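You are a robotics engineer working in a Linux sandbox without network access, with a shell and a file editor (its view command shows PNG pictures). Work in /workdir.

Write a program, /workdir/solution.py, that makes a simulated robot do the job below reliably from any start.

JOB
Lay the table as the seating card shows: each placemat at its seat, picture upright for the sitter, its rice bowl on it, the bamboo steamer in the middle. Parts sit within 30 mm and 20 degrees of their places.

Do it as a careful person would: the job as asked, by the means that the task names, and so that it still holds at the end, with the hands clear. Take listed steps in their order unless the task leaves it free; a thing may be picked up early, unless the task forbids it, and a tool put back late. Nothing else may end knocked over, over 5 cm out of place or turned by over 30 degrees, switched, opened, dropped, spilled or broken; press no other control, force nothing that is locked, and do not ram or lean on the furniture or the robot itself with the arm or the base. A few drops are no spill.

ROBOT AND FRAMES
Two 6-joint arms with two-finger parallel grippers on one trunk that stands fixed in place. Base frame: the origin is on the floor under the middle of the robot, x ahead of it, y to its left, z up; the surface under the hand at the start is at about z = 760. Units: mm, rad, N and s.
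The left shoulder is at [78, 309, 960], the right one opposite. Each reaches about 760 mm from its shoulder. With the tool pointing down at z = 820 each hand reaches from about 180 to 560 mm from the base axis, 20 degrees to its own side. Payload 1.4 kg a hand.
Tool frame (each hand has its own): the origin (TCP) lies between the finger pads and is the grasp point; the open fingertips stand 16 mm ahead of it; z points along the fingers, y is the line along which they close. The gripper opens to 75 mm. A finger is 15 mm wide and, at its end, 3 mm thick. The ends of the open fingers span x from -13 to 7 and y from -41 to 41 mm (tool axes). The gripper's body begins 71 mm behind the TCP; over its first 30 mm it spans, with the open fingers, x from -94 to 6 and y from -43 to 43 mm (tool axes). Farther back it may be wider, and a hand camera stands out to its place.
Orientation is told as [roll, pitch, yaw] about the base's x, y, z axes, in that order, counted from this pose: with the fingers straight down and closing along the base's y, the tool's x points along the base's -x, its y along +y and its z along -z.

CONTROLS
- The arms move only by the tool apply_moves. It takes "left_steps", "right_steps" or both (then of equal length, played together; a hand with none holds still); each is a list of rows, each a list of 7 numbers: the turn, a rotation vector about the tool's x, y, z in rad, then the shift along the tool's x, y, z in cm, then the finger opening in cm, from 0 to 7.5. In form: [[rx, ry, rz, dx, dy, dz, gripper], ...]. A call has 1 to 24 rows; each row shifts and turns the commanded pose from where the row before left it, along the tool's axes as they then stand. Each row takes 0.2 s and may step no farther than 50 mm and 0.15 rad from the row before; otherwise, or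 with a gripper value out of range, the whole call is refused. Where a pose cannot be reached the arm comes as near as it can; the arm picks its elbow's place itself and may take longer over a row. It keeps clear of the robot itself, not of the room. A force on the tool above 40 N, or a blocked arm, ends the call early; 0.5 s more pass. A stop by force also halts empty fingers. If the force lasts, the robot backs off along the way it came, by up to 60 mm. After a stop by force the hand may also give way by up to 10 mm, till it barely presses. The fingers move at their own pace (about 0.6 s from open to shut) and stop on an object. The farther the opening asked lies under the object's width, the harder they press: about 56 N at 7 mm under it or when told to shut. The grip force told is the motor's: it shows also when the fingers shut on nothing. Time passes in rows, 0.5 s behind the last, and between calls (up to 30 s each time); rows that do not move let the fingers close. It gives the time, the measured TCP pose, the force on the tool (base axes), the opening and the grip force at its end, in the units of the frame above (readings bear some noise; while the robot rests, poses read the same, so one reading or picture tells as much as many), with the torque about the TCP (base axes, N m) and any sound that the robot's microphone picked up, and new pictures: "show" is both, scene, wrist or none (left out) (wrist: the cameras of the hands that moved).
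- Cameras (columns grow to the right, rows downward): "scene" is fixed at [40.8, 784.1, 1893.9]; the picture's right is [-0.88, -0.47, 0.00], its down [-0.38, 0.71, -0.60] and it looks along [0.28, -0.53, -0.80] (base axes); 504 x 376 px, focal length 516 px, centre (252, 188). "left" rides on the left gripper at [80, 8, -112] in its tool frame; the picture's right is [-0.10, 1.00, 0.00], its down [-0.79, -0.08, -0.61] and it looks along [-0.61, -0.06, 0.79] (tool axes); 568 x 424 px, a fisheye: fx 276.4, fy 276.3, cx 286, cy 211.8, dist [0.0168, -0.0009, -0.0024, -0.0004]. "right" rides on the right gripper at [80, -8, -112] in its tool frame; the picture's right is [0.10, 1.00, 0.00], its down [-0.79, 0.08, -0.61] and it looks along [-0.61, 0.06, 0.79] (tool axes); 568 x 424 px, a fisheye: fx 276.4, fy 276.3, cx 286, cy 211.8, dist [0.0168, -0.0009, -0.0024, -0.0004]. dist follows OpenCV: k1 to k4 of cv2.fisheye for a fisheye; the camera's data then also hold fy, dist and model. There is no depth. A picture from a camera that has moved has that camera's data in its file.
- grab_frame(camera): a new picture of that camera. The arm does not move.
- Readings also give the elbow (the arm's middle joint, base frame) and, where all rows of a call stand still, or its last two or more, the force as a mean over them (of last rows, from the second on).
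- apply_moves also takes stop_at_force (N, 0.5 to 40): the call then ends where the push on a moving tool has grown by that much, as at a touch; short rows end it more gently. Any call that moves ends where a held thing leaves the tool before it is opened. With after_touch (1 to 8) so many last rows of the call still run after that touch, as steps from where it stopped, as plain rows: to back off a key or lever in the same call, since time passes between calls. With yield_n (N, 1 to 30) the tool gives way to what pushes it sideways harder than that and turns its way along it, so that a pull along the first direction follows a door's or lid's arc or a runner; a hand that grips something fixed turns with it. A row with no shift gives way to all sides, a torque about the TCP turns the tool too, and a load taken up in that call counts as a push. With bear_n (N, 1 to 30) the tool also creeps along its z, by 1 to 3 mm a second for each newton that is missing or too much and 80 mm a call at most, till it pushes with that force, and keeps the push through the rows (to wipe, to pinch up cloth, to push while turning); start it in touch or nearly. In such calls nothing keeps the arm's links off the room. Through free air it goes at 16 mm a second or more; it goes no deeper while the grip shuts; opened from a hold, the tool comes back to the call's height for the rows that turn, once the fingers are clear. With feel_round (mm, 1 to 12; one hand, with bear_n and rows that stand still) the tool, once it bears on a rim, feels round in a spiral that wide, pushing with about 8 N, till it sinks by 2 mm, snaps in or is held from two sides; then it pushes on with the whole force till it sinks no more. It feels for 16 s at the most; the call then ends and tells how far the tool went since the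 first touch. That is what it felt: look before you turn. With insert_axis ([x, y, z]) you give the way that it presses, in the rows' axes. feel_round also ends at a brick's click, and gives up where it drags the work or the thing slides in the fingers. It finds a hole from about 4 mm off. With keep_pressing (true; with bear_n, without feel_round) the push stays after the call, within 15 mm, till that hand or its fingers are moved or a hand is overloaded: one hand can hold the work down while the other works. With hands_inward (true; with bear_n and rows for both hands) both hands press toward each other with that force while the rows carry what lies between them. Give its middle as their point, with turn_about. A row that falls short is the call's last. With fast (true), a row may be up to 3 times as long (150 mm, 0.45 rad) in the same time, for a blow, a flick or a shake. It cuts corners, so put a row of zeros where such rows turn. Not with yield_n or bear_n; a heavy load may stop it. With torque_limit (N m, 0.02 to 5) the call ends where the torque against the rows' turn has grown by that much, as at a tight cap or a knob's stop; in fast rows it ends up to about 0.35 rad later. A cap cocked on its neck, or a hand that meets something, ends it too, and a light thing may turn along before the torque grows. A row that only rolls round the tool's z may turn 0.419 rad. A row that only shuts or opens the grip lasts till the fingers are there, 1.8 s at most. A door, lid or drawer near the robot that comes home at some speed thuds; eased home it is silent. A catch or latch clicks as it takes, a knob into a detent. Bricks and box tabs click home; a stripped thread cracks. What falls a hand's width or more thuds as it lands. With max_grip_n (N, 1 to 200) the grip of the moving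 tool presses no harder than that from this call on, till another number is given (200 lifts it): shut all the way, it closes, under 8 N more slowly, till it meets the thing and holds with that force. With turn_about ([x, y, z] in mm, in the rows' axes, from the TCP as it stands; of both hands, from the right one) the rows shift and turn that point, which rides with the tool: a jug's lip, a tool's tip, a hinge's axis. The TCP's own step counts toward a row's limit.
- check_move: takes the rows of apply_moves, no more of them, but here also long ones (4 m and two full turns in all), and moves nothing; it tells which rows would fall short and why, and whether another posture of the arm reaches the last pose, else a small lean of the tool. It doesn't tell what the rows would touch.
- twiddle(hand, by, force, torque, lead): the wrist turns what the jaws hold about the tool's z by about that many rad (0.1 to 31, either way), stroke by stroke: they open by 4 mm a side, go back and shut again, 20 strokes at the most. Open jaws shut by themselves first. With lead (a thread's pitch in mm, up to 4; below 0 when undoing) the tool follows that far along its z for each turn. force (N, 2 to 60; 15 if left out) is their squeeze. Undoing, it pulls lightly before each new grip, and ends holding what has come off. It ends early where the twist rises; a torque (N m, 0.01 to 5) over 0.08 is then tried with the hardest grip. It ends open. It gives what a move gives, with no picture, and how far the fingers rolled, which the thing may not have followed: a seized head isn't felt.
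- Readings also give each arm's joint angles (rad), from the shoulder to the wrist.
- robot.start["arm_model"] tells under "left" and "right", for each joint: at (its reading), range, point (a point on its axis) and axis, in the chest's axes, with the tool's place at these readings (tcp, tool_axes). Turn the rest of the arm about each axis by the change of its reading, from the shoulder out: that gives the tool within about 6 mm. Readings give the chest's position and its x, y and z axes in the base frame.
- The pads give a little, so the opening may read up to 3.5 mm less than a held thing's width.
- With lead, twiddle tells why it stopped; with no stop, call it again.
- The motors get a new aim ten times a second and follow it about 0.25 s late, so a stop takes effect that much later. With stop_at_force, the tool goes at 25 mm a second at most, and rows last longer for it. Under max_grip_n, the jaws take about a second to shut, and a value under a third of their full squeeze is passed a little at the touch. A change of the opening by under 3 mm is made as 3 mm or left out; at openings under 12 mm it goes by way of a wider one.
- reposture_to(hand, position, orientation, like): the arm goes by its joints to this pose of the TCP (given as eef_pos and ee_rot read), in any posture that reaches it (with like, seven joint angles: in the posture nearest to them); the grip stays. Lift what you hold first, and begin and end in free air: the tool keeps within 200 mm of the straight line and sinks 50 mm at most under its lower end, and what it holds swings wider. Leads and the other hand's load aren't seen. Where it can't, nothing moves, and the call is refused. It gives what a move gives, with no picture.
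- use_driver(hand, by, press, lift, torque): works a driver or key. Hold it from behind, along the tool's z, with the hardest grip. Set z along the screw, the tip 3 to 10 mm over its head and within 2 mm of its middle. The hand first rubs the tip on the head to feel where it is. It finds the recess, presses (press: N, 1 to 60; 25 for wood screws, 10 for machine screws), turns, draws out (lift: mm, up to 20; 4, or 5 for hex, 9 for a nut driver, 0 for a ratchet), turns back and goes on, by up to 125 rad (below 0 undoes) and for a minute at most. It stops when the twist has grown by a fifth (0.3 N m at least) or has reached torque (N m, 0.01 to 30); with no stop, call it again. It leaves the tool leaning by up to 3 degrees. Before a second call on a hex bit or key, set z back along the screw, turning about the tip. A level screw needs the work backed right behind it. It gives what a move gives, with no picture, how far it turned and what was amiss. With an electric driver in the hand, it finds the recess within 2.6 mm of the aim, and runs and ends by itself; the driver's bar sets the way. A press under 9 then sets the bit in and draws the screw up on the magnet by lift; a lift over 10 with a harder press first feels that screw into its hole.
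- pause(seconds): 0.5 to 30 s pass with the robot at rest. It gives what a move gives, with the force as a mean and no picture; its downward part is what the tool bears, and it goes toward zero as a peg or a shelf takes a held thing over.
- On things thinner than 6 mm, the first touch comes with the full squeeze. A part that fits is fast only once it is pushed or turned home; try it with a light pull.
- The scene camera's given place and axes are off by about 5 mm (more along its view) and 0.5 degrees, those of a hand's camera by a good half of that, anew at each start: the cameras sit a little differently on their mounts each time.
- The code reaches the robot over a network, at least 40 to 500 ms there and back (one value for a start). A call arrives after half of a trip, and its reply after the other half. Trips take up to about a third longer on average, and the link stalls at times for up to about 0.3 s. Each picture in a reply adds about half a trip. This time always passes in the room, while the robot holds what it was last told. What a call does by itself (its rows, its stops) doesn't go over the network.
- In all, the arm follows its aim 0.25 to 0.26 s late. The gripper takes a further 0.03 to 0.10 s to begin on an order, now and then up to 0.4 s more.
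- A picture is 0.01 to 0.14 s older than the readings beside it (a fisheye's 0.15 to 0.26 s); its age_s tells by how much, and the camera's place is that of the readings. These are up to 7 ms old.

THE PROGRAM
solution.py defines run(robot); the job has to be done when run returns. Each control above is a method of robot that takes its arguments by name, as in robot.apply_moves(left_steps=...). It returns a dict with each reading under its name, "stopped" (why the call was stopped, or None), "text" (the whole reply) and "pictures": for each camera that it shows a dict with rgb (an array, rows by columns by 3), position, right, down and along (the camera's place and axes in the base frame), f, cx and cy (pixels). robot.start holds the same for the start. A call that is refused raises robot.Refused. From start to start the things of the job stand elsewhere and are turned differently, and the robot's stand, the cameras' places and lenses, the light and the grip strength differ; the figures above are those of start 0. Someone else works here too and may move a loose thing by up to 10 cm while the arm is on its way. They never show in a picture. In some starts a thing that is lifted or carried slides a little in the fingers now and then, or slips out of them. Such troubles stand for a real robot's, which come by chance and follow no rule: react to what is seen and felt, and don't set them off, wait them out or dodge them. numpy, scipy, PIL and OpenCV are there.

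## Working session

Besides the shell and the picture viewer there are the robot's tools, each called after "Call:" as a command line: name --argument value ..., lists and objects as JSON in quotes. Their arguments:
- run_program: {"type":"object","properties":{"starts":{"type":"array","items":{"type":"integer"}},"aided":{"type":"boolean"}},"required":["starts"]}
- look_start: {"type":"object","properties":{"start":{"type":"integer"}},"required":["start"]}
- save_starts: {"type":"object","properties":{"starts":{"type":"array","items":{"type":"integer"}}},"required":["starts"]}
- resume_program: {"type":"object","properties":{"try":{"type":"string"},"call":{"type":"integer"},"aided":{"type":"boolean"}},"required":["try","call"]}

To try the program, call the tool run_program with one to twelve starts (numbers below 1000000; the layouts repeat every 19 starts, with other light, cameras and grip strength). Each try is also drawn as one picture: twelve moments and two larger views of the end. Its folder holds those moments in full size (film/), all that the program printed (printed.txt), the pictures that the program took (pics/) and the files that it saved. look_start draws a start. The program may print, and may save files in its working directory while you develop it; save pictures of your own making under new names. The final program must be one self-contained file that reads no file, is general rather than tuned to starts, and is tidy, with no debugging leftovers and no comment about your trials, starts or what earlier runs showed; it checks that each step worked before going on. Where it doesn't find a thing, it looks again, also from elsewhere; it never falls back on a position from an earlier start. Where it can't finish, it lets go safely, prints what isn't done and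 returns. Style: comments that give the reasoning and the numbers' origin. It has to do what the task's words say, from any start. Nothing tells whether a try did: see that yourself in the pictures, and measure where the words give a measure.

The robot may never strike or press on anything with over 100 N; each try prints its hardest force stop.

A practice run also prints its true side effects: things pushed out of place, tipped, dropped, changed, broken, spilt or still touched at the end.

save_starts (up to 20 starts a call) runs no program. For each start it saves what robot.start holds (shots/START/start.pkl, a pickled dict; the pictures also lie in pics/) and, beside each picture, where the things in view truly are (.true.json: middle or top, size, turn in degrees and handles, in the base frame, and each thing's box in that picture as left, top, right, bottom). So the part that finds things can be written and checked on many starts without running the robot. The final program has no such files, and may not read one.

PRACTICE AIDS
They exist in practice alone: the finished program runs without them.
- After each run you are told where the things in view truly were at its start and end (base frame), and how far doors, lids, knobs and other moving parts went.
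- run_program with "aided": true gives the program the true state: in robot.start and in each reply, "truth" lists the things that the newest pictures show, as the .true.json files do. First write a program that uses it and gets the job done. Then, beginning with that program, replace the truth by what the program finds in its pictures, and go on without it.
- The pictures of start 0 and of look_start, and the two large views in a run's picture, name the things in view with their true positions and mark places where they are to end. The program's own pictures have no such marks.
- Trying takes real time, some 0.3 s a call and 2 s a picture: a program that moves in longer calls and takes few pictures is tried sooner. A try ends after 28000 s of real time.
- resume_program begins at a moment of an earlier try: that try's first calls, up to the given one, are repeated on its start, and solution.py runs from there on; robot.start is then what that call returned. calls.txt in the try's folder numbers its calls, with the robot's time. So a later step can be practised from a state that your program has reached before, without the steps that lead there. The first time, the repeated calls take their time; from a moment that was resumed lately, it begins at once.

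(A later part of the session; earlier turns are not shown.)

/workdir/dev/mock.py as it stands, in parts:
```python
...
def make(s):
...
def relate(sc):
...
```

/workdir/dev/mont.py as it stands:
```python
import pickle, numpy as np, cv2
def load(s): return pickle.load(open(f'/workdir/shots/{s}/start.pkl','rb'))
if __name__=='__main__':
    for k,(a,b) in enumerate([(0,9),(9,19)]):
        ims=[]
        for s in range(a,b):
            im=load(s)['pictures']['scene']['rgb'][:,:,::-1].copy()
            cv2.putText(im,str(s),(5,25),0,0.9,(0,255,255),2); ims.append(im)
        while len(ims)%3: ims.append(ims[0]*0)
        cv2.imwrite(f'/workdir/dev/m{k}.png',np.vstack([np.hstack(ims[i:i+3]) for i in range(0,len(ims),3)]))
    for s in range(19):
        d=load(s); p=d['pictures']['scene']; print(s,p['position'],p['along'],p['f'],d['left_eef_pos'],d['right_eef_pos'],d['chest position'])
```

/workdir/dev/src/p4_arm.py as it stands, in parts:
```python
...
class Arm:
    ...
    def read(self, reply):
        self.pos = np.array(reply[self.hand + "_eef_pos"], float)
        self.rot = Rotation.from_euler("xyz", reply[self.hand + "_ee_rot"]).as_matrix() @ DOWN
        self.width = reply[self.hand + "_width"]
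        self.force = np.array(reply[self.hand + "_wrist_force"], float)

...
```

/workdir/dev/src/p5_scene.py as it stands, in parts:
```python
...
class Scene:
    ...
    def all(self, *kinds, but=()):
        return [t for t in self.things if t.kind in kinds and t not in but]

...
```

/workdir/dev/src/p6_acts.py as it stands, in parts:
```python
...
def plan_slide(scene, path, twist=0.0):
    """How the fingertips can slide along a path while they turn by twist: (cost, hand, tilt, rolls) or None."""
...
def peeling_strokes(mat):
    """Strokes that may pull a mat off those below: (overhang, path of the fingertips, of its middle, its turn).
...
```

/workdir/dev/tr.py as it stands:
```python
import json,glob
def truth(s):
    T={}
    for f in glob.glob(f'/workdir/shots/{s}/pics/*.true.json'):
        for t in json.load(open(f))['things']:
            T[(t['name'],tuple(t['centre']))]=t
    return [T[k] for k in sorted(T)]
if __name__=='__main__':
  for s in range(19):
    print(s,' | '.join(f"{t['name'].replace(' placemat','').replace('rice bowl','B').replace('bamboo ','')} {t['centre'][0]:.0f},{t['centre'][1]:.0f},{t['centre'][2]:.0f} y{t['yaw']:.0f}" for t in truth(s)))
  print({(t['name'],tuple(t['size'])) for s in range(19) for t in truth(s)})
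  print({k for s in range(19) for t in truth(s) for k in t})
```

```bash
cd /workdir; cat dev/mock.py; cat dev/src/p7_look.py; cat dev/logtail.py
```

```text
import sys
exec(open('/workdir/dev/ds.py').read())
from mont import load
from tr import truth
import time
TABLES=pickle.load(open('tables.pkl','rb'))
PLAN = {"cat": (0, 245, -87, "white"), "rabbit": (-497, 11, -177, "green"), "dog": (497, 11, 3, "blue"), "pink": (-277, -142, 93, "white"), "brown": (277, -142, 93, "white")}
TINT=dict(white=np.array([.34,.33,.33]),green=np.array([.26,.45,.28]),blue=np.array([.2,.3,.5]))
CARDS={0:dict(centre=[824,-24],yaw=-85),3:dict(centre=[769,-125],yaw=-89)}
if os.path.exists('cards.pkl'): CARDS=pickle.load(open('cards.pkl','rb'))
else:
  for s_,f in SURV.items():
    for e in pickle.load(open(f,'rb')):
        for t in e['truth'] or []:
            if 'card' in t['name']: CARDS[s_]=t
  pickle.dump(CARDS,open('cards.pkl','wb'))
def make(s):
    table=Table(TABLES[s]); seats=[]
    for n,(u,v,y,c) in PLAN.items():
        x=Seat(table.to_base(np.array([-v,-u],float)),n); x.heading=np.radians(y+87)+table.yaw; x.tint=TINT[c]; seats.append(x)
    T=truth(s); c=next((t for t in T if 'card' in t['name']),CARDS.get(s,dict(centre=list(table.to_base(np.array([240.,0]))),yaw=-87)))
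    sc=Scene(table,Card(c['centre'][:2],np.radians(c['yaw']+90)),seats,table.to_base(np.array([-27.,0])))
    for t in T:
        xy=np.array(t['centre'][:2],float); kind=t['name'].split()[-1].replace('placemat','mat')
        if kind not in SIZES: continue
        th=Thing(kind,xy,NS(eye=at_height(xy,1000.),rolled=False),1); sc.things.append(th); th.z=t['centre'][2]
        if kind=='mat': th.seat=next(x for x in seats if x.picture==t['name'].split()[0]); th.askew=wrap(th.seat.heading-np.radians(t['yaw']+90))
    bowls=sorted(sc.all('bowl'),key=lambda b:-b.xy[1])
    for b in bowls: b.tints=[TINT['white']]
    max(bowls[:3],key=lambda b:b.xy[1]-b.xy[0]).tints=[TINT['green']]; bowls[3].tints=[TINT['blue']]
    return Planner(sc)
def relate(sc):
    if not hasattr(sc,'true'): sc.true=sc.all('mat')
    for m in sc.true:
        m.cover=next((o for o in sc.true if o.z>m.z and norm(o.xy-m.xy)<17),None)
        if m.cover and m in sc.things: sc.things.remove(m)
        if not m.cover and m not in sc.things: sc.things.append(m)
    for m in sc.all('mat'): m.below=[o for o in sc.all('mat') if o.z<m.z and norm(o.xy-m.xy)<166]
    for m in sc.all('mat'):
        if not m.below and not any(o.cover is m for o in sc.true): m.z=762
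def draw(sc,label):
    im=np.full((200,330,3),230,np.uint8); P=lambda xy:(int(165-xy[1]/4),int(240-xy[0]/4))
    cv2.polylines(im,[np.array([P(sc.table.to_base(np.array(c)*sc.table.size/2)) for c in ((1,1),(1,-1),(-1,-1),(-1,1))])],True,(0,0,200))
    cv2.line(im,P(sc.card.foot+170*sc.card.left),P(sc.card.foot-170*sc.card.left),(0,0,0),2)
    for s in sc.seats: cv2.circle(im,P(s.xy),21,(170,170,170))
    for t in sorted(sc.things,key=lambda t:t.z):
        cv2.circle(im,P(t.xy),int(t.radius/4),dict(mat=(200,200,120),bowl=(255,255,255),steamer=(80,160,200))[t.kind],-1); cv2.circle(im,P(t.xy),int(t.radius/4),(0,0,0))
        if t.kind=='mat': cv2.putText(im,t.seat.picture[:2],P(t.xy),0,.4,(0,0,0))
    cv2.putText(im,label,(2,12),0,.38,(0,0,0)); return im
def sim(s,verbose=False,seed=0):
    rng=np.random.default_rng(seed); pl=make(s); sc=pl.scene; log=[]; ims=[]; t0=time.time()
    cap={}; G=globals()
    G['drag']=lambda arm,path,tilt,roll,level,depth: cap.update(k='drag')
    G['carry']=lambda *a: cap.update(k='carry',rise=a[3])
    G['skim']=lambda arm,mat,path,tilt,roll: cap.update(k='skim',d=unit(path[-1]-path[4]))
    G['push_card']=lambda *a: cap.update(k='card')
    for n in range(80):
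        relate(sc); step=pl.choose()
        if not step: break
        ims.append(draw(sc,f"{n} {step.label[:30]} {step.hand[0]}"))
        step.act(None,np.zeros(2)); t=step.thing
        log.append({'drag':'d','carry':'C' if cap.get('rise',0)>50 else 'c','card':'K','skim':'M'}[cap['k']] if 'peel' not in step.label else 'p')
        if 'aside' in step.label: log[-1]='S'
        if 'turn a' in step.label: log[-1]='T'
        if 'park' in step.label: log[-1]={'c':'k','C':'H'}[log[-1]]
        if verbose: print(n,step.label,step.hand,t and (t.seat.picture if t.seat else t.kind),t and t.xy,t and step.end,t and t.seat and round(np.degrees(t.askew)),getattr(step,'info',''))
        if cap['k']=='drag':
            tu=step.turned; d=(step.end-t.xy)*(1+.04*rng.normal())+rng.normal(0,3+12*abs(tu),2)
            if 'peel' in step.label: d*=rng.uniform(.5,1.05); tu=rng.normal(0,.3)
            else:
                for o in t.below+[o for o in sc.true if o.cover is t]: o.xy=o.xy+d
            if 'peel' in step.label: t.single=True
            t.xy=t.xy+d; t.askew=wrap(t.askew-rng.normal(0,.0003*norm(d))-tu*(1+.2*rng.normal()))
        elif cap['k']=='skim':
            t.single=t.z<764
            if not t.single: t.xy=t.xy+cap['d']*rng.uniform(25,60)
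            else: log[-1]='m'
        elif cap['k']=='carry': t.xy=step.end+rng.normal(0,4,2)
        else: sc.card=step.end; pl.card_pushes-=1
        if t: t.done=False; t.waits_for=step.makes_way_for
    ims.append(draw(sc,'end'))
    print(s,len(log),''.join(log),pl.not_done() or 'ok','cardgap',[round(float(sc.card.gap(x.xy)-85)) for x in sc.seats[3:]],'%.0fs'%(time.time()-t0),flush=True)
    if verbose:
        ims=ims[:30]
        while len(ims)%5: ims.append(ims[0]*0)
        cv2.imwrite('a.png',np.vstack([np.hstack(ims[i:i+5]) for i in range(0,len(ims),5)]))
if __name__=='__main__':
    if sys.argv[1]=='v': sim(int(sys.argv[2]),True,int(sys.argv[3]) if len(sys.argv)>3 else 0)
    else:
        for s in sys.argv[1:]: sim(int(s))
# ---------------------------------------------------------------- looking

CAMERA = np.array([80.0, 0.0, -112.0])     # the camera's place in tool axes
FREE_VIEW = 0.22                           # the fingers leave the view free around this angle off their axis


def look_pose(arm, xy, height=330.0, roll=0.0):
    """A pose from which the camera sees xy clear of the fingers, from as nearly overhead as the arm reaches."""
    out = xy - shoulder(arm.hand)
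    azimuth = np.clip(bearing(out), -1.2, 1.2)
    spot = at_height(shoulder(arm.hand) + max(norm(out), 260) * towards(azimuth), TOP)
    rot = pointing(azimuth, np.arange(0.03, 1.0, 0.03), roll)
    sight = rot @ [-np.sin(FREE_VIEW), 0, np.cos(FREE_VIEW)]
    pos, rot = spot + sight * height / sight[:, 2:] - rot @ CAMERA, rot @ turn(-arm.bias[3:] @ about(2, roll))
    best = reaches(arm.hand, pos, rot).argmax()
    return pos[best], rot[best]


def card_pose(arm, card, distance):
    """A pose from which the camera sees the card's plan and legend, over whatever stands before it."""
    face = card.on_plan(np.array([-105.0, -45.0]))
    azimuth, dip = bearing(face[:2] - shoulder(arm.hand)), 0.45
    rot = pointing(azimuth, QUARTER - dip - FREE_VIEW, 0.0)
    pos = face - np.arange(distance, 700, 10)[:, None] * at_height(np.cos(dip) * towards(azimuth), -np.sin(dip))
    pos, rot = pos - rot @ CAMERA, rot @ turn(-arm.bias[3:])
    return pos[reaches(arm.hand, pos, rot).argmax()], rot


class Observer:
    """Moves the hand cameras about and keeps the map."""

    def __init__(self, robot):
        self.robot = robot
        self.arms = {hand: Arm(robot, hand) for hand in SIDE}
        self.busy = set(SIDE)        # hands that are not at rest
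        self.scene = None
        self.card_view = None        # the hand, pose and camera correction with which the card was read

    def rest(self, hands):
        for arm in (self.arms[hand] for hand in sorted(hands)):
            arm.travel(look_pose(arm, shoulder(arm.hand) + 330 * towards(0.3 * SIDE[arm.hand])), 75)
        self.busy = self.busy - hands

    def picture(self, hand, pose):
        """Get the other arm out of the way, go to the pose with open fingers and take a picture."""
        self.rest(self.busy - {hand})
        self.busy = {hand}
        self.arms[hand].travel(pose, 75)
        return View(self.robot.grab_frame(camera=hand)["pictures"][hand], self.arms[hand])

    def look_from(self, hand, pose):
        view = self.picture(hand, pose)
        fit_views([view], self.scene.table)
        if not view.rolled:
            self.arms[hand].bias = view.bias + 0.2 * view.change
        self.scene.note(view)

    def hand_for(self, xy):
        return min(SIDE, key=lambda hand: norm(xy - shoulder(hand)) - 100 * (hand in self.busy))

    def look(self, xy, hand=None):
        hand = hand or self.hand_for(xy)
        self.look_from(hand, look_pose(self.arms[hand], xy))

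    def look_closely(self, mat, hand, first_roll=QUARTER):
        """Rolled a quarter turn the camera gets farther out, where it sees the least sliver of a lower mat."""
        for thing in [mat] + mat.below:
            thing.doubt = GOOD + 3
        poses = [look_pose(self.arms[hand], mat.xy, 270, roll) for roll in (first_roll, -first_roll)]
        poses = [pose for pose in poses if reaches(hand, *pose) and self.scene.headroom(*pose, 75) > 30]
        self.look_from(hand, poses[0] if poses else look_pose(self.arms[hand], mat.xy))

    def inspect(self, thing, hand=None):
        if thing.kind == "mat" and (thing.below or self.scene.missing("mat")):
            self.look_closely(thing, hand or self.hand_for(thing.xy))
        else:
            self.look(thing.xy, hand)
        thing.fresh = True

    def search(self, enough):
        """Look over the whole table, at the bowls from the side and closely at the mats, till enough is known."""
        scene = self.scene
        aside = [bowl.xy - (0, 320 * SIDE[nearer_hand(bowl.xy)]) for bowl in scene.all("bowl") if not bowl.tints]
        sweep = [scene.table.to_base(np.array([x, side * y]))
                 for side in (1, -1) for x, y in ((-220, 130), (-200, 450), (130, 450), (100, 130))]
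        for xy in aside * (not scene.missing("bowl")) + sweep:
            if not enough():
                self.look(xy)
        for roll in (-QUARTER, QUARTER):
            for mat in scene.all("mat"):
                if not enough() and not scene.above(mat):
                    self.look_closely(mat, nearer_hand(mat.xy * (1, roll if abs(mat.xy[1]) < 100 else 1)), roll)

    def survey_table(self):
        """Fit the table, and how each camera is off, to views that show its ends and its far edge."""
        pictures = self.robot.start["pictures"]
        views = [View(pictures["scene"])] + [View(pictures[hand], arm) for hand, arm in self.arms.items()]
        for spots in (((480, 430), (640, 0)), ((650, 450), (350, 500), (700, 150))):
            views += [self.picture(hand, look_pose(arm, np.array([x, y * SIDE[hand]])))
                      for hand, arm in self.arms.items() for x, y in spots]
            table = fit_views(views)
            DBG("table", table.middle, np.degrees(table.yaw), table.size, [list(v.edges) for v in views])
            if len({edge for view in views for edge in view.edges}) >= 3 and sum(bool(v.edges) for v in views) >= 5:
                for view in views[1:]:
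                    self.arms[view.hand].bias = view.bias
                return table, views[1:]
        raise Hindered("the table's edges were not found")

    def survey(self):
        """Find the table, read the card and make the first map."""
        table, views = self.survey_table()
        glimpsed = next(filter(None, (find_card(view, table) for view in views[::-1])), None)
        along_far_edge = [Card(table.to_base(np.array([250, y])), table.yaw) for y in (0, 350, -350)]
        for card in [glimpsed] * bool(glimpsed) + along_far_edge:
            for distance in (470, 530, 400):
                for hand in sorted(SIDE, key=lambda hand: hand != nearer_hand(card.xy)):
                    pose = card_pose(self.arms[hand], card, distance)
                    view = self.picture(hand, pose)
                    fit_views([view], table)
                    found = find_card(view, table)
                    plan = found and read_card(view, found, table)
                    DBG("card view", hand, distance, list(view.edges), found and (found.xy, np.degrees(found.yaw)), bool(plan))
                    if plan:
                        self.scene = Scene(table, found, *plan)
                        self.card_view = hand, pose, view.bias + view.change
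                        for earlier in views:
                            self.scene.note(earlier)
                        return
                    card = found or card
        raise Hindered("the card could not be read")

    def follow_card(self, expected):
        """Measure the card as it was first measured, so that the errors cancel."""
        hand, pose, bias = self.card_view
        for rise in (0, 15, -15):
            view = self.picture(hand, (pose[0] + rise * UP, pose[1]))
            view.bias = bias
            view.shift_pose(np.zeros(6))
            found = find_card(view, self.scene.table)
            DBG("  card", found and (found.xy, np.degrees(found.yaw)), "expected", expected.xy, np.degrees(expected.yaw))
            if found:
                break
        self.scene.card = found or expected
        return bool(found)

    def last_look(self, hand, pose, thing):
        """From just above: how far from its place on the map the hand finds a thing; None if anything was moved."""
        scene = self.scene
        view = self.picture(hand, pose)
        near = [seen for seen in scene.tall_in(view) if norm(seen.xy - pose[0][:2]) < 210 and seen.doubt < GOOD + 4]
        same = pair_up(near, scene.tall())
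        offsets = {known: seen.xy - known.xy for seen, known in same.items()}
        DBG("  hover", [(seen.kind, seen.xy, round(seen.doubt)) for seen in near], offsets.get(thing))
        if any(seen.doubt < GOOD and (seen not in same or norm(offsets[same[seen]]) > 25) for seen in near):
            return None
        if thing and thing.kind == "mat":
            points = at_height(thing.xy + RADII[:-2, None, None] * towards(AROUND), TOP + MAT_H)
            bare = (view.sample(view.wood, points) > 0.8)[view.sample(view.clear, points) > 0]
            DBG("  bare", bare.size, bare.sum())
            return None if bare.sum() > 60 + 0.2 * bare.size else np.zeros(2)
        return offsets.get(thing) if thing else np.zeros(2)




import pickle, time, traceback
np.set_printoptions(precision=0, suppress=True, linewidth=250)
LOG = []; OUT = open('dbg.txt', 'w')
def DBG(*a): print(*a, file=OUT, flush=True)
NAMES = {(-245, 0): 'cat', (-11, 497): 'rabbit', (-11, -497): 'dog', (142, 277): 'pink', (142, -277): 'brown'}
YAWS = dict(cat=-87, rabbit=-177, dog=3, pink=93, brown=93)
class Spy:
    def __init__(s, robot): s.r = robot; s.start = robot.start; s.Refused = robot.Refused; s.truth = None; s.t = 0; s.n = 0; s.known = {}
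    def apply_moves(s, **k):
        r = s.r.apply_moves(**k); s.t = r['time']; s.n += 1; return r
    def grab_frame(s, camera):
        r = s.r.grab_frame(camera=camera); s.truth = r.get('truth'); s.last = r; s.n += 1; return r
def seat_name(sc, seat):
    l = spin(seat.xy - sc.table.middle, -sc.table.yaw); return NAMES[min(NAMES, key=lambda k: norm(np.array(k) - l))]
def name(sc, t):
    if t is None: return 'card'
    return (seat_name(sc, t.seat) if t.seat else t.kind) + f"{t.xy}".replace('.', '') + (f"a{np.degrees(t.askew):.0f}" if t.askew is not None else '') + (f"/{len(t.below)}" if t.below else '')
_picture = Observer.picture
def picture(self, hand, pose):
    v = _picture(self, hand, pose); a = self.arms[hand]
    p = dict(self.robot.last['pictures'][hand]); p['rgb'] = cv2.imencode('.jpg', p['rgb'], [cv2.IMWRITE_JPEG_QUALITY, 60])[1]
    LOG.append(dict(tag=traceback.extract_stack()[-2].name, hand=hand, pic=p, truth=self.robot.truth, pos=a.pos, rot=a.rot, bias=a.bias, t=self.robot.t, call=self.robot.n,
                    table=self.scene and self.scene.table.values, card=self.scene and (self.scene.card.xy, self.scene.card.yaw), seats=self.scene and [(s.xy, s.picture, s.tint) for s in self.scene.seats] if len(LOG) < 12 else None))
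    return v
Observer.picture = picture
_look = Observer.look_from
def look_from(self, hand, pose):
    sc = self.scene; before = {t: (t.xy, t.askew) for t in sc.things}
    _look(self, hand, pose)
    out = ['-' + name(sc, t) for t in before if t not in sc.things] + ['+' + name(sc, t) for t in sc.things if t not in before]
    out += [name(sc, t) + f"d{t.xy - before[t][0]}".replace('.', '') for t in sc.things if t in before and (norm(t.xy - before[t][0]) > 8 or (t.askew is None) != (before[t][1] is None))]
    err = []
    for x in self.robot.truth or []:
        kind = x['name'].split()[-1].replace('placemat', 'mat')
        if kind not in SIZES: continue
        xy = np.array(x['centre'][:2]); c = sc.all(kind)
        named = [t for t in c if t.seat and seat_name(sc, t.seat) == x['name'].split()[0]]
        t = min(named or [t for t in c if not t.seat] or [None], key=lambda t: t and norm(t.xy - xy))
        da = 0 if t is None or t.askew is None else np.degrees(wrap(np.radians(YAWS[x['name'].split()[0]] - 3.3 - x['yaw']) + sc.table.yaw - t.askew))
        if t is None or norm(t.xy - xy) > 13 + t.doubt or abs(da) > 5 or x['tilt'] > 8: err.append(f"{x['name'][:6]}{xy}z{x['centre'][2]:.0f}t{x['tilt']:.0f} map {t and name(sc, t)} da{da:.0f}")
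    DBG(f"  look#{len(LOG) - 1} {hand[0]}", *out, *(['ERR'] + err if err else []))
Observer.look_from = look_from
_perform = Job.perform
def perform(self, step):
    sc = self.scene
    if not hasattr(self, 'n'): self.n = 0; DBG('MAP', *[name(sc, t) for t in sc.things], 'bias', *[np.r_[a.bias[:3], np.degrees(a.bias[3:])] for a in self.eyes.arms.values()])
    DBG(f"STEP {self.n} c{self.eyes.robot.n} t{self.eyes.robot.t:.0f}", step.label, step.hand[0], name(sc, step.thing), "to", step.end if step.thing else (step.end.xy, np.degrees(step.end.yaw)), f"turn {np.degrees(step.turned):.0f}" if step.turned else '', getattr(step, "info", ""))
    self.n += 1
    _perform(self, step)
Job.perform = perform
_init = Job.__init__
def init(self, robot):
    global JOB; JOB = self; _init(self, Spy(robot))
Job.__init__ = init
_run = run
def run(robot):
    try: _run(robot)
    except Exception:
        DBG(traceback.format_exc()); print(traceback.format_exc()[-600:])
    pickle.dump(LOG, open('log.pkl', 'wb'))
    sc = JOB.scene
    if sc:
        DBG('END', *[name(sc, t) for t in sc.things])
        DBG('GOALS', {seat_name(sc, s): s.xy.round().tolist() for s in sc.seats}, 'middle', sc.middle, 'table', sc.table.middle, np.degrees(sc.table.yaw), 'card', sc.card_home, sc.card.xy)
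        print('steps', getattr(JOB, 'n', 0), 'time', round(JOB.eyes.robot.t), 'looks', len(LOG), 'cpu', round(time.process_time()))
```

```bash
cd /workdir/dev; cat > t60.py <<'E'
import sys
sys.argv=['x']
src=open('mock.py').read().split("if __name__")[0]
exec(src)
for s in range(19):
    pl=make(s); sc=pl.scene; relate(sc)
    m=next(t for t in sc.all('mat') if t.seat.picture=='brown')
    st=list(peeling_strokes(m))
    print(s,m.xy,[(l.seat.picture,l.xy-m.xy) for l in m.below],len(st),sorted({int(o) for o,*_ in st}),sum(plan_slide(sc,f) is not None for _,f,_,_ in st))
E
python3 t60.py
```

```text
0 [491. -38.] [('cat', array([ 13., -81.])), ('dog', array([ 33., -66.])), ('rabbit', array([ 54., 105.]))] 14 [24, 28, 29, 31] 0
1 [489. -28.] [('cat', array([  7., -82.])), ('dog', array([ 28., -69.])), ('rabbit', array([ 62., 101.]))] 12 [28, 29, 31] 0
2 [484. -35.] [('cat', array([ 21., -79.])), ('dog', array([ 40., -63.])), ('rabbit', array([ 43., 110.]))] 16 [26, 30] 0
3 [460. -83.] [('cat', array([ 14., -80.])), ('dog', array([ 34., -66.])), ('rabbit', array([ 53., 106.]))] 14 [24, 28, 29, 31] 1
4 [493. -33.] [('cat', array([  9., -81.])), ('dog', array([ 30., -68.])), ('rabbit', array([ 61., 102.]))] 12 [29, 30, 31] 0
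5 [434.  42.] [('cat', array([ -3., -82.])), ('dog', array([ 20., -72.])), ('rabbit', array([75., 92.]))] 16 [26, 28, 31] 0
6 [446.  26.] [('cat', array([ -8., -82.])), ('dog', array([ 15., -73.])), ('rabbit', array([80., 87.]))] 14 [24, 29, 30, 31] 0
7 [442.  26.] [('cat', array([ 10., -82.])), ('dog', array([ 31., -68.])), ('rabbit', array([ 59., 103.]))] 12 [29, 31] 0
8 [460.  54.] [('cat', array([ -7., -82.])), ('dog', array([ 16., -73.])), ('rabbit', array([80., 88.]))] 14 [25, 29, 30, 32] 0
9 [470. -17.] [('cat', array([ 19., -80.])), ('dog', array([ 38., -64.])), ('rabbit', array([ 47., 109.]))] 16 [26, 27, 30, 31] 1
10 [485. -30.] [('cat', array([ 19., -80.])), ('dog', array([ 38., -64.])), ('rabbit', array([ 47., 109.]))] 16 [26, 27, 30, 31] 2
11 [465.  35.] [('cat', array([-20., -80.])), ('dog', array([  4., -75.])), ('rabbit', array([93., 74.]))] 16 [27, 28, 31] 2
12 [437. -85.] [('cat', array([  5., -82.])), ('dog', array([ 26., -69.])), ('rabbit', array([65., 99.]))] 14 [25, 28, 30, 31] 2
13 [487. -92.] [('cat', array([ 20., -80.])), ('dog', array([ 39., -64.])), ('rabbit', array([ 45., 109.]))] 16 [26, 30] 1
14 [472. -58.] [('cat', array([ 12., -81.])), ('dog', array([ 32., -67.])), ('rabbit', array([ 57., 104.]))] 14 [24, 29, 30, 31] 0
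15 [487. -35.] [('cat', array([  5., -82.])), ('dog', array([ 26., -69.])), ('rabbit', array([65., 99.]))] 14 [25, 28, 30, 31] 0
16 [416. -33.] [('cat', array([ 22., -79.])), ('dog', array([ 40., -63.])), ('rabbit', array([ 44., 110.]))] 16 [27, 31] 0
17 [499. -67.] [('cat', array([ 32., -76.])), ('dog', array([ 48., -57.])), ('rabbit', array([ 29., 115.]))] 12 [29, 30, 31] 0
18 [463. 100.] [('cat', array([-10., -82.])), ('dog', array([ 13., -74.])), ('rabbit', array([82., 85.]))] 14 [24, 29, 30, 31] 1
```

```bash
cd /workdir/dev; grep -h "peel a mat off . brown" ../runs/034_start*/dbg.txt ../runs/033_start*/dbg.txt | cut -c1-220; python3 t55.py 034_start21 | head -30
```

```text
STEP 9 c174 t329 peel a mat off r brown[529  14]a-111/3 to [345.   5.]  press [-52. -30.] rho 60 move [-200.    5.] tilt 0.05 rolls [1. 2.]
STEP 10 c192 t362 peel a mat off r brown[489  -3]a-99/3 to [342. -10.]  press [-52. -30.] rho 60 move [-160.    4.] tilt 0.00 rolls [1. 2.]
STEP 12 c227 t426 peel a mat off r brown[494 -57]a-93/3 to [351.   0.]  press [-47.  47.] rho 66 move [-165.   40.] tilt 0.00 rolls [1. 2.]
STEP 13 c244 t456 peel a mat off l brown[429 -45]a-90/3 to [330. -34.]  press [-42. -42.] rho 60 move [-117.   26.] tilt 0.05 rolls [-1. -2.]
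STEP 6 c107 t228 peel a mat off l brown[487 -29]a-102/3 to [365.  34.]  press [-60.   0.] rho 60 move [-128.   78.] tilt 0.20 rolls [1. 0.]
STEP 4 c82 t154 peel a mat off l brown[451  25]a-87/3 to [417. 258.]  press [-52.  30.] rho 60 move [-13. 270.] tilt 0.20 rolls [0. 1.]
STEP 5 c102 t188 peel a mat off l brown[392 152]a-33/1 to [402. 243.]  press [-42.  42.] rho 60 move [ 23. 107.] tilt 0.20 rolls [-0.  0.]
STEP 8 c124 t218 peel a mat off l brown[465  55]a-90/3 to [430. 297.]  press [-52.  30.] rho 60 move [-13. 280.] tilt 0.20 rolls [-0.  0.]
STEP 3 c67 t141 peel a mat off r brown[471 -16]a-108/3 to [333.  21.]  press [-58.  16.] rho 60 move [-145.   39.] tilt 0.00 rolls [1. 2.]
STEP 4 c83 t149 peel a mat off r brown[480 -29]a-108/3 to [346.  -1.]  press [-58. -16.] rho 60 move [-144.   43.] tilt 0.00 rolls [1. 2.]
STEP 4 c82 t163 peel a mat off l brown[463  29]a-78/3 to [493. 281.]  press [-42.  42.] rho 60 move [ 62. 283.] tilt 0.20 rolls [0. 1.]
STEP 3 c68 t119 peel a mat off r brown[ 489 -101]a-108/3 to [355. -73.]  press [-58. -16.] rho 60 move [-144.   43.] tilt 0.00 rolls [1. 2.]
STEP 5 c96 t178 peel a mat off r brown[466 -52]a-102/3 to [323. -27.]  press [-62. -17.] rho 64 move [-153.   45.] tilt 0.20 rolls [0. 1.]
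STEP 6 c108 t227 peel a mat off r brown[485 -33]a-99/3 to [333. -10.]  press [-30.  52.] rho 60 move [-180.    8.] tilt 0.05 rolls [1. 2.]
STEP 4 c74 t135 peel a mat off r brown[500 -67]a-120/3 to [346. -84.]  press [-57. -33.] rho 66 move [-170.    4.] tilt 0.20 rolls [0. 1.]
STEP 4 c79 t148 peel a mat off l brown[457 101]a-87/3 to [422. 343.]  press [-52.  30.] rho 60 move [-13. 280.] tilt 0.20 rolls [0. 1.]
STEP 5 c94 t166 peel a mat off r brown[414 -27]a-111/3 to [278.  37.]  press [-59. -16.] rho 61 move [-141.  128.] tilt 0.25 rolls [1. 1.]
STEP 8 c174 t315 peel a mat off r brown[ 552 -104]a-99/2 to [ 634. -205.]  press [ 69. -18.] rho 71 move [  52. -162.] tilt 0.55 rolls [-1. -1.]
STEP 14 c280 t505 peel a mat off r brown[ 597 -118]a-63/2 to [ 647. -250.]  press [ 52. -30.] rho 60 move [   8. -180.] tilt 0.50 rolls [1. 1.]
STEP 6 c94 t185 peel a mat off r brown[427  45]a-93/3 to [290.  96.]  press [-60.   0.] rho 60 move [-145.   89.] tilt 0.25 rolls [1. 1.]
STEP 6 c101 t230 peel a mat off l brown[445  29]a-102/3 to [317.  77.]  press [-60.   0.] rho 60 move [-136.   84.] tilt 0.20 rolls [-0. -1.]
start21   9 peel a mat o r brown  rho 60 tilt 0.05 far 417 L 184 along-146 across  11 turn    0->  -11 map[1. 6.] end[145. -10.]
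start21  10 peel a mat o r brown  rho 60 tilt 0.00 far 405 L 147 along-102 across  10 turn    0->  -15 map[-1.  2.] end[103.  -7.]
start21  12 peel a mat o r brown  rho 66 tilt 0.00 far 418 L 154 along -89 across  12 turn    0->   -1 map[-3.  3.] end[ 81. -47.]
start21  13 peel a mat o l brown  rho 60 tilt 0.05 far 429 L 100 along   9 across   1 turn    0->   -5 map[-3.  2.] end[-6. -2.]
start21  16 peel a mat o l rabbit rho 60 tilt 0.20 far 468 L 128 along  -4 across  -7 turn    0->   -5 map[0. 5.] end[ 7. -9.]
start21  17 drag a mat t l rabbit rho 52 tilt 0.20 far 500 L 130 along  -2 across  -1 turn  -13->   -9 map[-3. -4.] end[4. 2.]
start21  18 drag a mat t l pink   rho 15 tilt 0.50 far 635 L 213 along -18 across -11 turn    2->   -7 map[ 0. -4.] end[ -9. -15.]
start21  19 drag a mat t l pink   rho 64 tilt 0.40 far 636 L  16 along  -4 across  -4 turn    4->    0 map[-3. -3.] end[ 2. -3.]
start21  20 turn a mat   l pink   rho 75 tilt 0.55 far 607 L  49 along   2 across -13 turn    9->   14 map[-4. -2.] end[14. 11.]
start21  21 drag a mat t l pink   rho 35 tilt 0.50 far 634 L  47 along   2 across   3 turn    0->    4 map[-3. -3.] end[7. 2.]
start21  22 peel a mat o r dog    rho 77 tilt 0.60 far 585 L 138 along -99 across  63 turn    0->  -63 map[-5. -1.] end[-42. 108.]
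start21  23 peel a mat o r dog    rho 60 tilt 0.55 far 584 L 184 along  -9 across  37 turn    0->  -44 map[-4.  0.] end[36. 20.]
start21  24 drag a mat t r dog    rho 75 tilt 0.35 far 564 L 308 along-107 across -45 turn   53->   67 map[-5. -1.] end[ -6. 116.]
start21  25 drag a mat t r dog    rho 64 tilt 0.30 far 564 L 118 along -16 across -10 turn  -12->  -23 map[-7.  1.] end[-5. 14.]
start21  26 drag a mat a r cat    rho 75 tilt 0.30 far 439 L  45 along   4 across  -0 turn  -20->  -10 map[-5.  1.] end[ 2. -4.]
start21  27 drag a mat t l brown  rho 52 tilt 0.20 far 593 L 266 along  17 across  18 turn  -25->  -18 map[-4.  3.] end[17. 18.]
start21  28 drag a mat t r brown  rho 75 tilt 0.55 far 609 L 207 along-173 across  17 turn  -33->  -19 map[-2.  5.] end[-29. 166.]
start21  29 drag a mat t r brown  rho 64 tilt 0.65 far 610 L 248 along -17 across  17 turn  -29->  -42 map[-4.  1.] end[17. 19.]
start21  30 drag a mat t r brown  rho 64 tilt 0.55 far 664 L  85 along -10 across   5 turn   -7->   -5 map[-6.  0.] end[ 5. 11.]
start21  31 drag a mat t r dog    rho 75 tilt 0.20 far 564 L  19 along  -5 across   2 turn    7->    5 map[-6.  1.] end[5. 4.]
start21  32 drag a mat t r cat    rho 75 tilt 0.00 far 376 L 188 along -14 across  11 turn  -60->  -55 map[-7.  3.] end[ 11. -21.]
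start21  33 drag a mat t l cat    rho 52 tilt 0.20 far 421 L  18 along  -8 across  -1 turn   -1->   -1 map[-6.  4.] end[  9. -11.]
```

```bash
cd /workdir; grep -B7 -A2 "HINDERED" runs/034_start{32,27,30,37}/dbg.txt | grep -E "STEP|HINDERED|slide err" | cut -c1-420; grep -h -E "STEP.*(cat|brown)" runs/034_start32/dbg.txt | cut -c1-200
```

```text
runs/034_start32/dbg.txt-  slide err [-13.  -3.] lead [-5.  0.] z 761 F 6
runs/034_start32/dbg.txt-  slide err [-8. -5.] lead [-15.  -1.] z 761 F 7
runs/034_start32/dbg.txt-STEP 11 c210 t342 drag a mat aside r brown[280 -54]a-72 to [262.  -8.] turn -19 press [-19. -72.] rho 75 move [-40.  57.] tilt 0.20 rolls [0. 1.]
runs/034_start32/dbg.txt:  HINDERED ['time: 352.6', "right hand out of reach, approached as far as the arm can: row 3 (row 3: the arm would meet the robot's body; short by 9.0 mm and 0.105 rad)", "right joints allow a turn about the tool's z of: [0.0, -1.396]"] [ 262. -121.  778.] [222. -78. 768.] [ 46.  20. 122. 170.   3.  40.]
runs/034_start32/dbg.txt-STEP 12 c220 t356 drag a mat aside r brown[279 -52]a-72 to [262.   2.] turn -16 press [-17. -62.] rho 64 move [-34.  61.] tilt 0.20 rolls [-0.  1.]
runs/034_start32/dbg.txt:  HINDERED ['time: 366.9', "right hand out of reach, approached as far as the arm can: row 3 (row 3: the arm would meet the robot's body; short by 3.0 mm and 0.052 rad)", "right joints allow a turn about the tool's z of: [0.0, -1.396]"] [ 265. -108.  778.] [229. -59. 766.] [ 47.  23. 118. 170.   3.  42.]
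runs/034_start32/dbg.txt-STEP 13 c230 t370 drag a mat aside l brown[274 -45]a-69 to [262.   2.] turn -9 press [-13. -50.] rho 52 move [-20.  49.] tilt 0.00 rolls [-2. -1.]
runs/034_start32/dbg.txt:  HINDERED ['time: 387.2', "left hand out of reach, approached as far as the arm can: row 4 (row 4: the arm would meet the robot's body; short by 8.0 mm and 0.105 rad)", "left joints allow a turn about the tool's z of: [0.0, -0.349]"] [260. -93. 777.] [222. -19. 757.] [-57.  45.  83. 188.   0. -65.]
runs/034_start32/dbg.txt:  HINDERED ['time: 391.9', 'left hand out of reach, approached as far as the arm can: row 11 (row 11: joint 4 at its end (1 is at the shoulder); short by 7.0 mm and 0.07 rad)', "left joints allow a turn about the tool's z of: [2.443, -1.745]"] [253. -20. 948.] [262. -24. 988.] [-59.  32.  46. 176.   2.  -4.]
runs/034_start32/dbg.txt-  slide err [-7.  2.] lead [-5.  1.] z 759 F 8
runs/034_start32/dbg.txt-  slide err [-8.  1.] lead [-11.   3.] z 758 F 5
runs/034_start32/dbg.txt-  slide err [-9. -1.] lead [-17.   4.] z 759 F 8
runs/034_start32/dbg.txt-  slide err [-5. -3.] lead [-24.   3.] z 760 F 8
runs/034_start32/dbg.txt-  slide err [-10.  -3.] lead [-25.   1.] z 761 F 10
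runs/034_start32/dbg.txt-  slide err [-15.  -6.] lead [-25.  -1.] z 761 F 13
runs/034_start32/dbg.txt-  slide err [-34.  -3.] lead [-25.  -4.] z 764 F 27
runs/034_start32/dbg.txt:  HINDERED ['time: 635.1', "right joints allow a turn about the tool's z of: [1.396, -1.571]", 'stops so far: 1, the hardest at 65 N', 'stopped in row 2 (right hand): the force on the tool passed its limit at 65 N (the readings are from after the stop); the commanded pose is now the measured one'] [ 249. -100.  780.] [ 186. -124.  767.] [ 46.  16. 129. 177.   2.  38.]
runs/034_start27/dbg.txt-STEP 13 c214 t371 drag a mat to its seat l cat[459 -28]a-48 to [276.  25.] turn -51 press [ 19. -72.] rho 75 move [-249.   66.] tilt 0.30 rolls [-2. -1.]
runs/034_start27/dbg.txt-  slide err [-6.  3.] lead [-5.  2.] z 761 F 10
runs/034_start27/dbg.txt-  slide err [-1.  2.] lead [-10.   5.] z 760 F 6
runs/034_start27/dbg.txt-  slide err [-2.  3.] lead [-10.   7.] z 759 F 6
runs/034_start27/dbg.txt:  HINDERED ['time: 391.4', "left hand out of reach, approached as far as the arm can: row 1 (row 1: the arm would meet the robot's body; short by 10.0 mm and 0.035 rad)", "left joints allow a turn about the tool's z of: [0.0, -0.698]"] [298. -41. 774.] [212.  -9. 757.] [-56.  30. 111. 168.  -3. -65.]
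runs/034_start27/dbg.txt:  HINDERED ['time: 396.1', 'left hand out of reach, approached as far as the arm can: row 11 (row 11: joint 4 at its end (1 is at the shoulder); short by 7.0 mm and 0.052 rad)', "left joints allow a turn about the tool's z of: [2.094, -2.094]"] [300. -12. 962.] [310. -13. 991.] [-53.  35.  42. 173.   3.   2.]
runs/034_start27/dbg.txt-STEP 14 c231 t402 park a bowl r bowl[ 313 -468] to [ 273. -526.]  
runs/034_start27/dbg.txt-STEP 32 c548 t903 set a steamer in its place r steamer[ 313 -284] to [498.  39.]  
runs/034_start27/dbg.txt:  HINDERED ['time: 928.5', "right hand out of reach, approached as far as the arm can: row 1 (row 1: the arm can't take that pose from this posture; short by 0.0 mm and 0.07 rad)", "right joints allow a turn about the tool's z of: [0.698, -3.316]"] [444. -32. 806.] [452. -17. 802.] [ 30.  56.  48. 177.   1.  69.]
runs/034_start30/dbg.txt-STEP 9 c165 t327 drag a mat to its seat r cat[445 -47]a-39 to [271. -22.] turn -38 press [ 17. -62.] rho 64 move [-218.   29.] tilt 0.20 rolls [-0.  1.]
runs/034_start30/dbg.txt-  slide err [-12.  -3.] lead [-5.  0.] z 761 F 9
runs/034_start30/dbg.txt-  slide err [-6. -4.] lead [-14.  -2.] z 761 F 7
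runs/034_start30/dbg.txt-  slide err [-4. -5.] lead [-19.  -4.] z 760 F 7
runs/034_start30/dbg.txt-  slide err [-1. -4.] lead [-22.  -7.] z 760 F 8
runs/034_start30/dbg.txt:  HINDERED ['time: 351.5', "right hand out of reach, approached as far as the arm can: row 6 (row 6: the arm would meet the robot's body; short by 6.0 mm and 0.017 rad)", "right joints allow a turn about the tool's z of: [0.873, 0.0]"] [241. -80. 776.] [240. -83. 786.] [ 41.  12. 129. 164.   2.  60.]
runs/034_start37/dbg.txt-STEP 8 c153 t268 drag a mat to its seat r cat[449  16]a-45 to [269.  25.] turn -43 press [ 19. -72.] rho 75 move [-236.   16.] tilt 0.20 rolls [0. 1.]
runs/034_start37/dbg.txt-  slide err [-13.  -4.] lead [-5.  0.] z 763 F 8
runs/034_start37/dbg.txt-  slide err [-5. -2.] lead [-16.  -2.] z 763 F 7
runs/034_start37/dbg.txt-  slide err [-4. -5.] lead [-20.  -3.] z 764 F 8
runs/034_start37/dbg.txt-  slide err [-1. -5.] lead [-23.  -6.] z 764 F 8
runs/034_start37/dbg.txt:  HINDERED ['time: 288.3', "right hand out of reach, approached as far as the arm can: row 5 (row 5: the arm would meet the robot's body; short by 7.0 mm and 0.017 rad)", "right joints allow a turn about the tool's z of: [1.222, 0.0]"] [238. -38. 781.] [236. -40. 791.] [ 50.  17. 119. 163.  -0.  43.]
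STEP 3 c68 t119 peel a mat off r brown[ 489 -101]a-108/3 to [355. -73.]  press [-58. -16.] rho 60 move [-144.   43.] tilt 0.00 rolls [1. 2.]
STEP 9 c180 t299 drag a mat aside r cat[ 508 -179]a-66 to [ 571. -162.] turn -28 press [-53.  53.] rho 75 move [95. 35.] tilt 0.20 rolls [1. 1.]
STEP 10 c196 t322 drag a mat aside r brown[348 -58]a-108 to [275. -58.] turn -32 press [ 19. -72.] rho 75 move [-115.    2.] tilt 0.20 rolls [-0.  1.]
STEP 11 c210 t342 drag a mat aside r brown[280 -54]a-72 to [262.  -8.] turn -19 press [-19. -72.] rho 75 move [-40.  57.] tilt 0.20 rolls [0. 1.]
STEP 12 c220 t356 drag a mat aside r brown[279 -52]a-72 to [262.   2.] turn -16 press [-17. -62.] rho 64 move [-34.  61.] tilt 0.20 rolls [-0.  1.]
STEP 13 c230 t370 drag a mat aside l brown[274 -45]a-69 to [262.   2.] turn -9 press [-13. -50.] rho 52 move [-20.  49.] tilt 0.00 rolls [-2. -1.]
STEP 19 c337 t539 drag a mat to its seat r brown[264 -23]a-66 to [ 565. -337.] turn -44 press [45. 26.] rho 52 move [ 307. -356.] tilt 0.35 rolls [0. 1.]
STEP 21 c371 t587 drag a mat to its seat r brown[ 565 -335]a-21 to [ 674. -335.] turn -19 press [-45.  26.] rho 52 move [120.  13.] tilt 0.30 rolls [0. 2.]
STEP 22 c388 t612 drag a mat to its seat r cat[ 579 -152]a-51 to [274. -77.] turn -43 press [  0. -52.] rho 52 move [-343.   91.] tilt 0.10 rolls [-2.  1.]
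STEP 23 c407 t642 drag a mat to its seat r cat[310 -49]a-12 to [274. -77.] turn -9 press [ 53. -53.] rho 75 move [-46. -36.] tilt 0.20 rolls [-0. -1.]
STEP 24 c419 t660 drag a mat to its seat l cat[269 -98]a-12 to [274. -77.] turn -9 press [-38.  65.] rho 75 move [16. 26.] tilt 0.00 rolls [-1. -1.]
STEP 26 c450 t707 drag a mat to its seat r cat[277 -64]a-6 to [274. -77.] turn -3 press [ 72. -19.] rho 75 move [ -4. -17.] tilt 0.20 rolls [ 0. -0.]
STEP 27 c464 t727 drag a mat to its seat r cat[281 -91]a-9 to [274. -77.] turn 0 press [ 11. -11.] rho 15 move [-7. 14.] tilt 0.20 rolls [-1. -0.]
```

```bash
cd /workdir/dev; for d in ../runs/034_start* ../runs/033_start*; do python3 t55.py $(basename $d) 2>/dev/null| grep "peel" | cut -c1-125; done | sort -k7,7 -s | awk '{print}' | head -80
```

```text
start21  13 peel a mat o l brown  rho 60 tilt 0.05 far 429 L 100 along   9 across   1 turn    0->   -5 map[-3.  2.] end[-6. -
start21  16 peel a mat o l rabbit rho 60 tilt 0.20 far 468 L 128 along  -4 across  -7 turn    0->   -5 map[0. 5.] end[ 7. -9.
start23   6 peel a mat o l brown  rho 60 tilt 0.20 far 405 L 137 along   2 across  -2 turn    0->   -8 map[-6.  4.] end[ 5. -
start23   8 peel a mat o l rabbit rho 74 tilt 0.40 far 522 L 175 along   3 across -11 turn    0->  -44 map[-2.  1.] end[13. -
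start25   4 peel a mat o l brown  rho 60 tilt 0.20 far 359 L 235 along-100 across  41 turn    0->  -56 map[ 5. -1.] end[ -31.
start25   5 peel a mat o l brown  rho 60 tilt 0.20 far 347 L  92 along  -1 across   3 turn    0->  -21 map[ 6. -2.] end[-9.  
start25  21 peel a mat o l rabbit rho 60 tilt 0.20 far 422 L 110 along   4 across  13 turn    0->    0 map[ 6. -3.] end[ 5. -
start25  22 peel a mat o l rabbit rho 64 tilt 0.30 far 490 L  99 along  -1 across   2 turn    0->    6 map[ 5. -4.] end[-4.  
start27   8 peel a mat o l brown  rho 60 tilt 0.20 far 370 L 245 along  -8 across  25 turn    0->  -53 map[5. 1.] end[-29. -1
start27  17 peel a mat o l rabbit rho 64 tilt 0.40 far 551 L 143 along   1 across  -5 turn    0->    4 map[0. 2.] end[ 5. -2.
start28  10 peel a mat o l rabbit rho 68 tilt 0.20 far 441 L 165 along   2 across  23 turn    0->  -65 map[-2. -3.] end[-20. 
start29  10 peel a mat o l rabbit rho 66 tilt 0.20 far 497 L 145 along   1 across -17 turn    0->   -4 map[-1.  2.] end[18.  
start30   4 peel a mat o l brown  rho 60 tilt 0.20 far 433 L 254 along  -4 across  31 turn    0->  -59 map[-2. -6.] end[-29. 
start32   5 peel a mat o l rabbit rho 69 tilt 0.20 far 435 L 154 along  10 across -21 turn    0->  -10 map[0. 8.] end[19.  5.
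start33   9 peel a mat o l rabbit rho 77 tilt 0.20 far 354 L 129 along -11 across -20 turn    0->  -33 map[  0. -11.] end[22.
start33  11 peel a mat o l rabbit rho 60 tilt 0.20 far 395 L 100 along  -2 across   7 turn    0->   -1 map[  1. -10.] end[-8.
start34  13 peel a mat o l rabbit rho 73 tilt 0.20 far 429 L 163 along  -1 across -12 turn    0->  -15 map[-7.  1.] end[19.  
start36   8 peel a mat o l rabbit rho 69 tilt 0.20 far 488 L 154 along  -4 across -26 turn    0->   -4 map[  0. -10.] end[26.
start36  12 peel a mat o l dog    rho 74 tilt 0.65 far 576 L 174 along  -5 across  15 turn    0->   15 map[ -5. -11.] end[-11
start37   4 peel a mat o l brown  rho 60 tilt 0.20 far 365 L 245 along -11 across  30 turn    0->  -47 map[-6.  2.] end[-22. 
start37  12 peel a mat o l rabbit rho 60 tilt 0.25 far 529 L 114 along  -1 across  -4 turn    0->    2 map[-6.  2.] end[10. -
start16   7 peel a mat o l rabbit rho 65 tilt 0.20 far 413 L 136 along  15 across -29 turn    0->   -2 map[0. 5.] end[26. 15.
start20   9 peel a mat o l rabbit rho 74 tilt 0.20 far 430 L 110 along   8 across -13 turn    0->  -16 map[-2.  2.] end[10. 1
start20  10 peel a mat o l rabbit rho 60 tilt 0.20 far 443 L  53 along   3 across  -0 turn    0->   -3 map[-2.  2.] end[3. 1.
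start20  17 peel a mat o l dog    rho 63 tilt 0.55 far 587 L 143 along  11 across  -9 turn    0->    4 map[1. 1.] end[10.  7.
start24  10 peel a mat o l dog    rho 60 tilt 0.45 far 495 L 223 along  38 across -42 turn    0->   42 map[-8.  0.] end[50. 3
start24  11 peel a mat o l dog    rho 64 tilt 0.40 far 535 L 226 along  29 across  18 turn    0->  -53 map[-9.  5.] end[ 13. 
start24  17 peel a mat o l rabbit rho 60 tilt 0.30 far 517 L 132 along  17 across   7 turn    0->   -3 map[-3.  0.] end[ 14. 
start7    6 peel a mat o l brown  rho 60 tilt 0.20 far 340 L 137 along  11 across  -6 turn    0->  -23 map[3. 3.] end[-11.   
start7   12 peel a mat o l rabbit rho 75 tilt 0.20 far 389 L 101 along   5 across  11 turn    0->  -34 map[-2. -3.] end[-10. 
start7   13 peel a mat o l rabbit rho 60 tilt 0.20 far 407 L 110 along  12 across  28 turn    0->   -2 map[0. 2.] end[-25.  1
start21   9 peel a mat o r brown  rho 60 tilt 0.05 far 417 L 184 along-146 across  11 turn    0->  -11 map[1. 6.] end[145. -1
start21  10 peel a mat o r brown  rho 60 tilt 0.00 far 405 L 147 along-102 across  10 turn    0->  -15 map[-1.  2.] end[103. 
start21  12 peel a mat o r brown  rho 66 tilt 0.00 far 418 L 154 along -89 across  12 turn    0->   -1 map[-3.  3.] end[ 81. 
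start21  22 peel a mat o r dog    rho 77 tilt 0.60 far 585 L 138 along -99 across  63 turn    0->  -63 map[-5. -1.] end[-42. 
start21  23 peel a mat o r dog    rho 60 tilt 0.55 far 584 L 184 along  -9 across  37 turn    0->  -44 map[-4.  0.] end[36. 2
start23  14 peel a mat o r dog    rho 76 tilt 0.60 far 589 L 146 along   9 across   9 turn    0->  -59 map[-5.  3.] end[17. -
start25   6 peel a mat o r dog    rho 76 tilt 0.35 far 513 L 147 along-130 across  31 turn    0->  -31 map[-2.  2.] end[-57. 
start25   7 peel a mat o r dog    rho 63 tilt 0.25 far 493 L 173 along -11 across  18 turn    0->  -29 map[ -7. -10.] end[21.
start25  11 peel a mat o r cat    rho 76 tilt 0.25 far 379 L 157 along  -7 across -45 turn    0->  -14 map[-3.  1.] end[26. 3
start27   9 peel a mat o r dog    rho 77 tilt 0.35 far 538 L 138 along-107 across  43 turn    0->  -45 map[1. 0.] end[-39. 10
start27  10 peel a mat o r dog    rho 60 tilt 0.40 far 537 L 165 along  -1 across  16 turn    0->  -28 map[1. 3.] end[14.  3.
start28   3 peel a mat o r brown  rho 60 tilt 0.00 far 421 L 143 along  -0 across  16 turn    0->  -18 map[1. 1.] end[ -5. -1
start28   6 peel a mat o r dog    rho 60 tilt 0.35 far 483 L 110 along  -1 across   3 turn    0->  -17 map[ 2. -3.] end[1. 4.
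start29   4 peel a mat o r brown  rho 60 tilt 0.00 far 414 L 137 along  -3 across  -1 turn    0->  -11 map[-5.  1.] end[ 8. -
start29   8 peel a mat o r dog    rho 60 tilt 0.35 far 443 L 154 along  -9 across  26 turn    0->  -46 map[-2.  1.] end[29. -
start30   5 peel a mat o r dog    rho 75 tilt 0.30 far 527 L 165 along   3 across  -9 turn    0->  -50 map[ 1. -1.] end[-6. -
start30  16 peel a mat o r rabbit rho 60 tilt 0.25 far 472 L 124 along   1 across   4 turn    0->    0 map[ 0. -1.] end[ 3. -
start32   3 peel a mat o r brown  rho 60 tilt 0.00 far 372 L 137 along   7 across -16 turn    0->   -4 map[ 2. -9.] end[-6. 2
start32   8 peel a mat o r dog    rho 75 tilt 0.55 far 579 L 175 along   9 across  -8 turn    0->   63 map[ 2. -7.] end[ 7. 1
start33   5 peel a mat o r brown  rho 64 tilt 0.20 far 379 L 145 along   5 across -11 turn    0->   -3 map[-6.  6.] end[3. 6.
start33   7 peel a mat o r dog    rho 76 tilt 0.60 far 568 L 147 along   4 across   6 turn    0->  -57 map[-4.  3.] end[11.  
start33   8 peel a mat o r dog    rho 60 tilt 0.30 far 504 L 124 along  -0 across   7 turn    0->   -7 map[-5.  3.] end[11. -
start34   6 peel a mat o r brown  rho 60 tilt 0.05 far 398 L 154 along  11 across   5 turn    0->   10 map[-2.  2.] end[-10. 
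start34  10 peel a mat o r dog    rho 77 tilt 0.40 far 545 L 129 along   9 across  15 turn    0->  -59 map[-3. -1.] end[20.  
start34  11 peel a mat o r dog    rho 60 tilt 0.25 far 524 L  91 along   3 across  12 turn    0->   -1 map[-3.  1.] end[13. -
start36   4 peel a mat o r brown  rho 66 tilt 0.20 far 358 L 155 along  -4 across -12 turn    0->   -8 map[1. 0.] end[ 2. 12.
start37   5 peel a mat o r dog    rho 76 tilt 0.40 far 548 L 156 along   8 across   9 turn    0->  -60 map[-5.  0.] end[17. -
start16   5 peel a mat o r brown  rho 61 tilt 0.25 far 401 L 150 along   2 across -33 turn    0->  -20 map[-2.  6.] end[14. 2
start16  10 peel a mat o r dog    rho 75 tilt 0.40 far 518 L  96 along  12 across  13 turn    0->  -49 map[-2.  4.] end[17.  
start16  11 peel a mat o r dog    rho 60 tilt 0.25 far 504 L 143 along  12 across  28 turn    0->  -25 map[ 0. -1.] end[ 28. 
start20   8 peel a mat o r brown  rho 71 tilt 0.55 far 582 L 130 along -91 across  26 turn    0->  -37 map[ 0. -1.] end[-37. 
start20  14 peel a mat o r brown  rho 60 tilt 0.50 far 589 L 141 along   9 across -21 turn    0->  -34 map[ 0. -1.] end[-16. 
start24   6 peel a mat o r brown  rho 60 tilt 0.25 far 458 L 146 along   8 across -21 turn    0->   -7 map[-7.  3.] end[ 7. 1
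start24   9 peel a mat o r dog    rho 77 tilt 0.15 far 496 L  88 along  18 across  -0 turn    0->  -50 map[-7.  1.] end[ 20. 
start24  13 peel a mat o r dog    rho 67 tilt 0.30 far 502 L  84 along   6 across  18 turn    0->    7 map[-8.  0.] end[25.  
start7    8 peel a mat o r dog    rho 76 tilt 0.45 far 535 L  96 along  10 across  16 turn    0->  -51 map[-3.  4.] end[20.  
start7    9 peel a mat o r dog    rho 60 tilt 0.30 far 514 L 124 along   9 across  18 turn    0->  -15 map[-6.  1.] end[ 24. 
```

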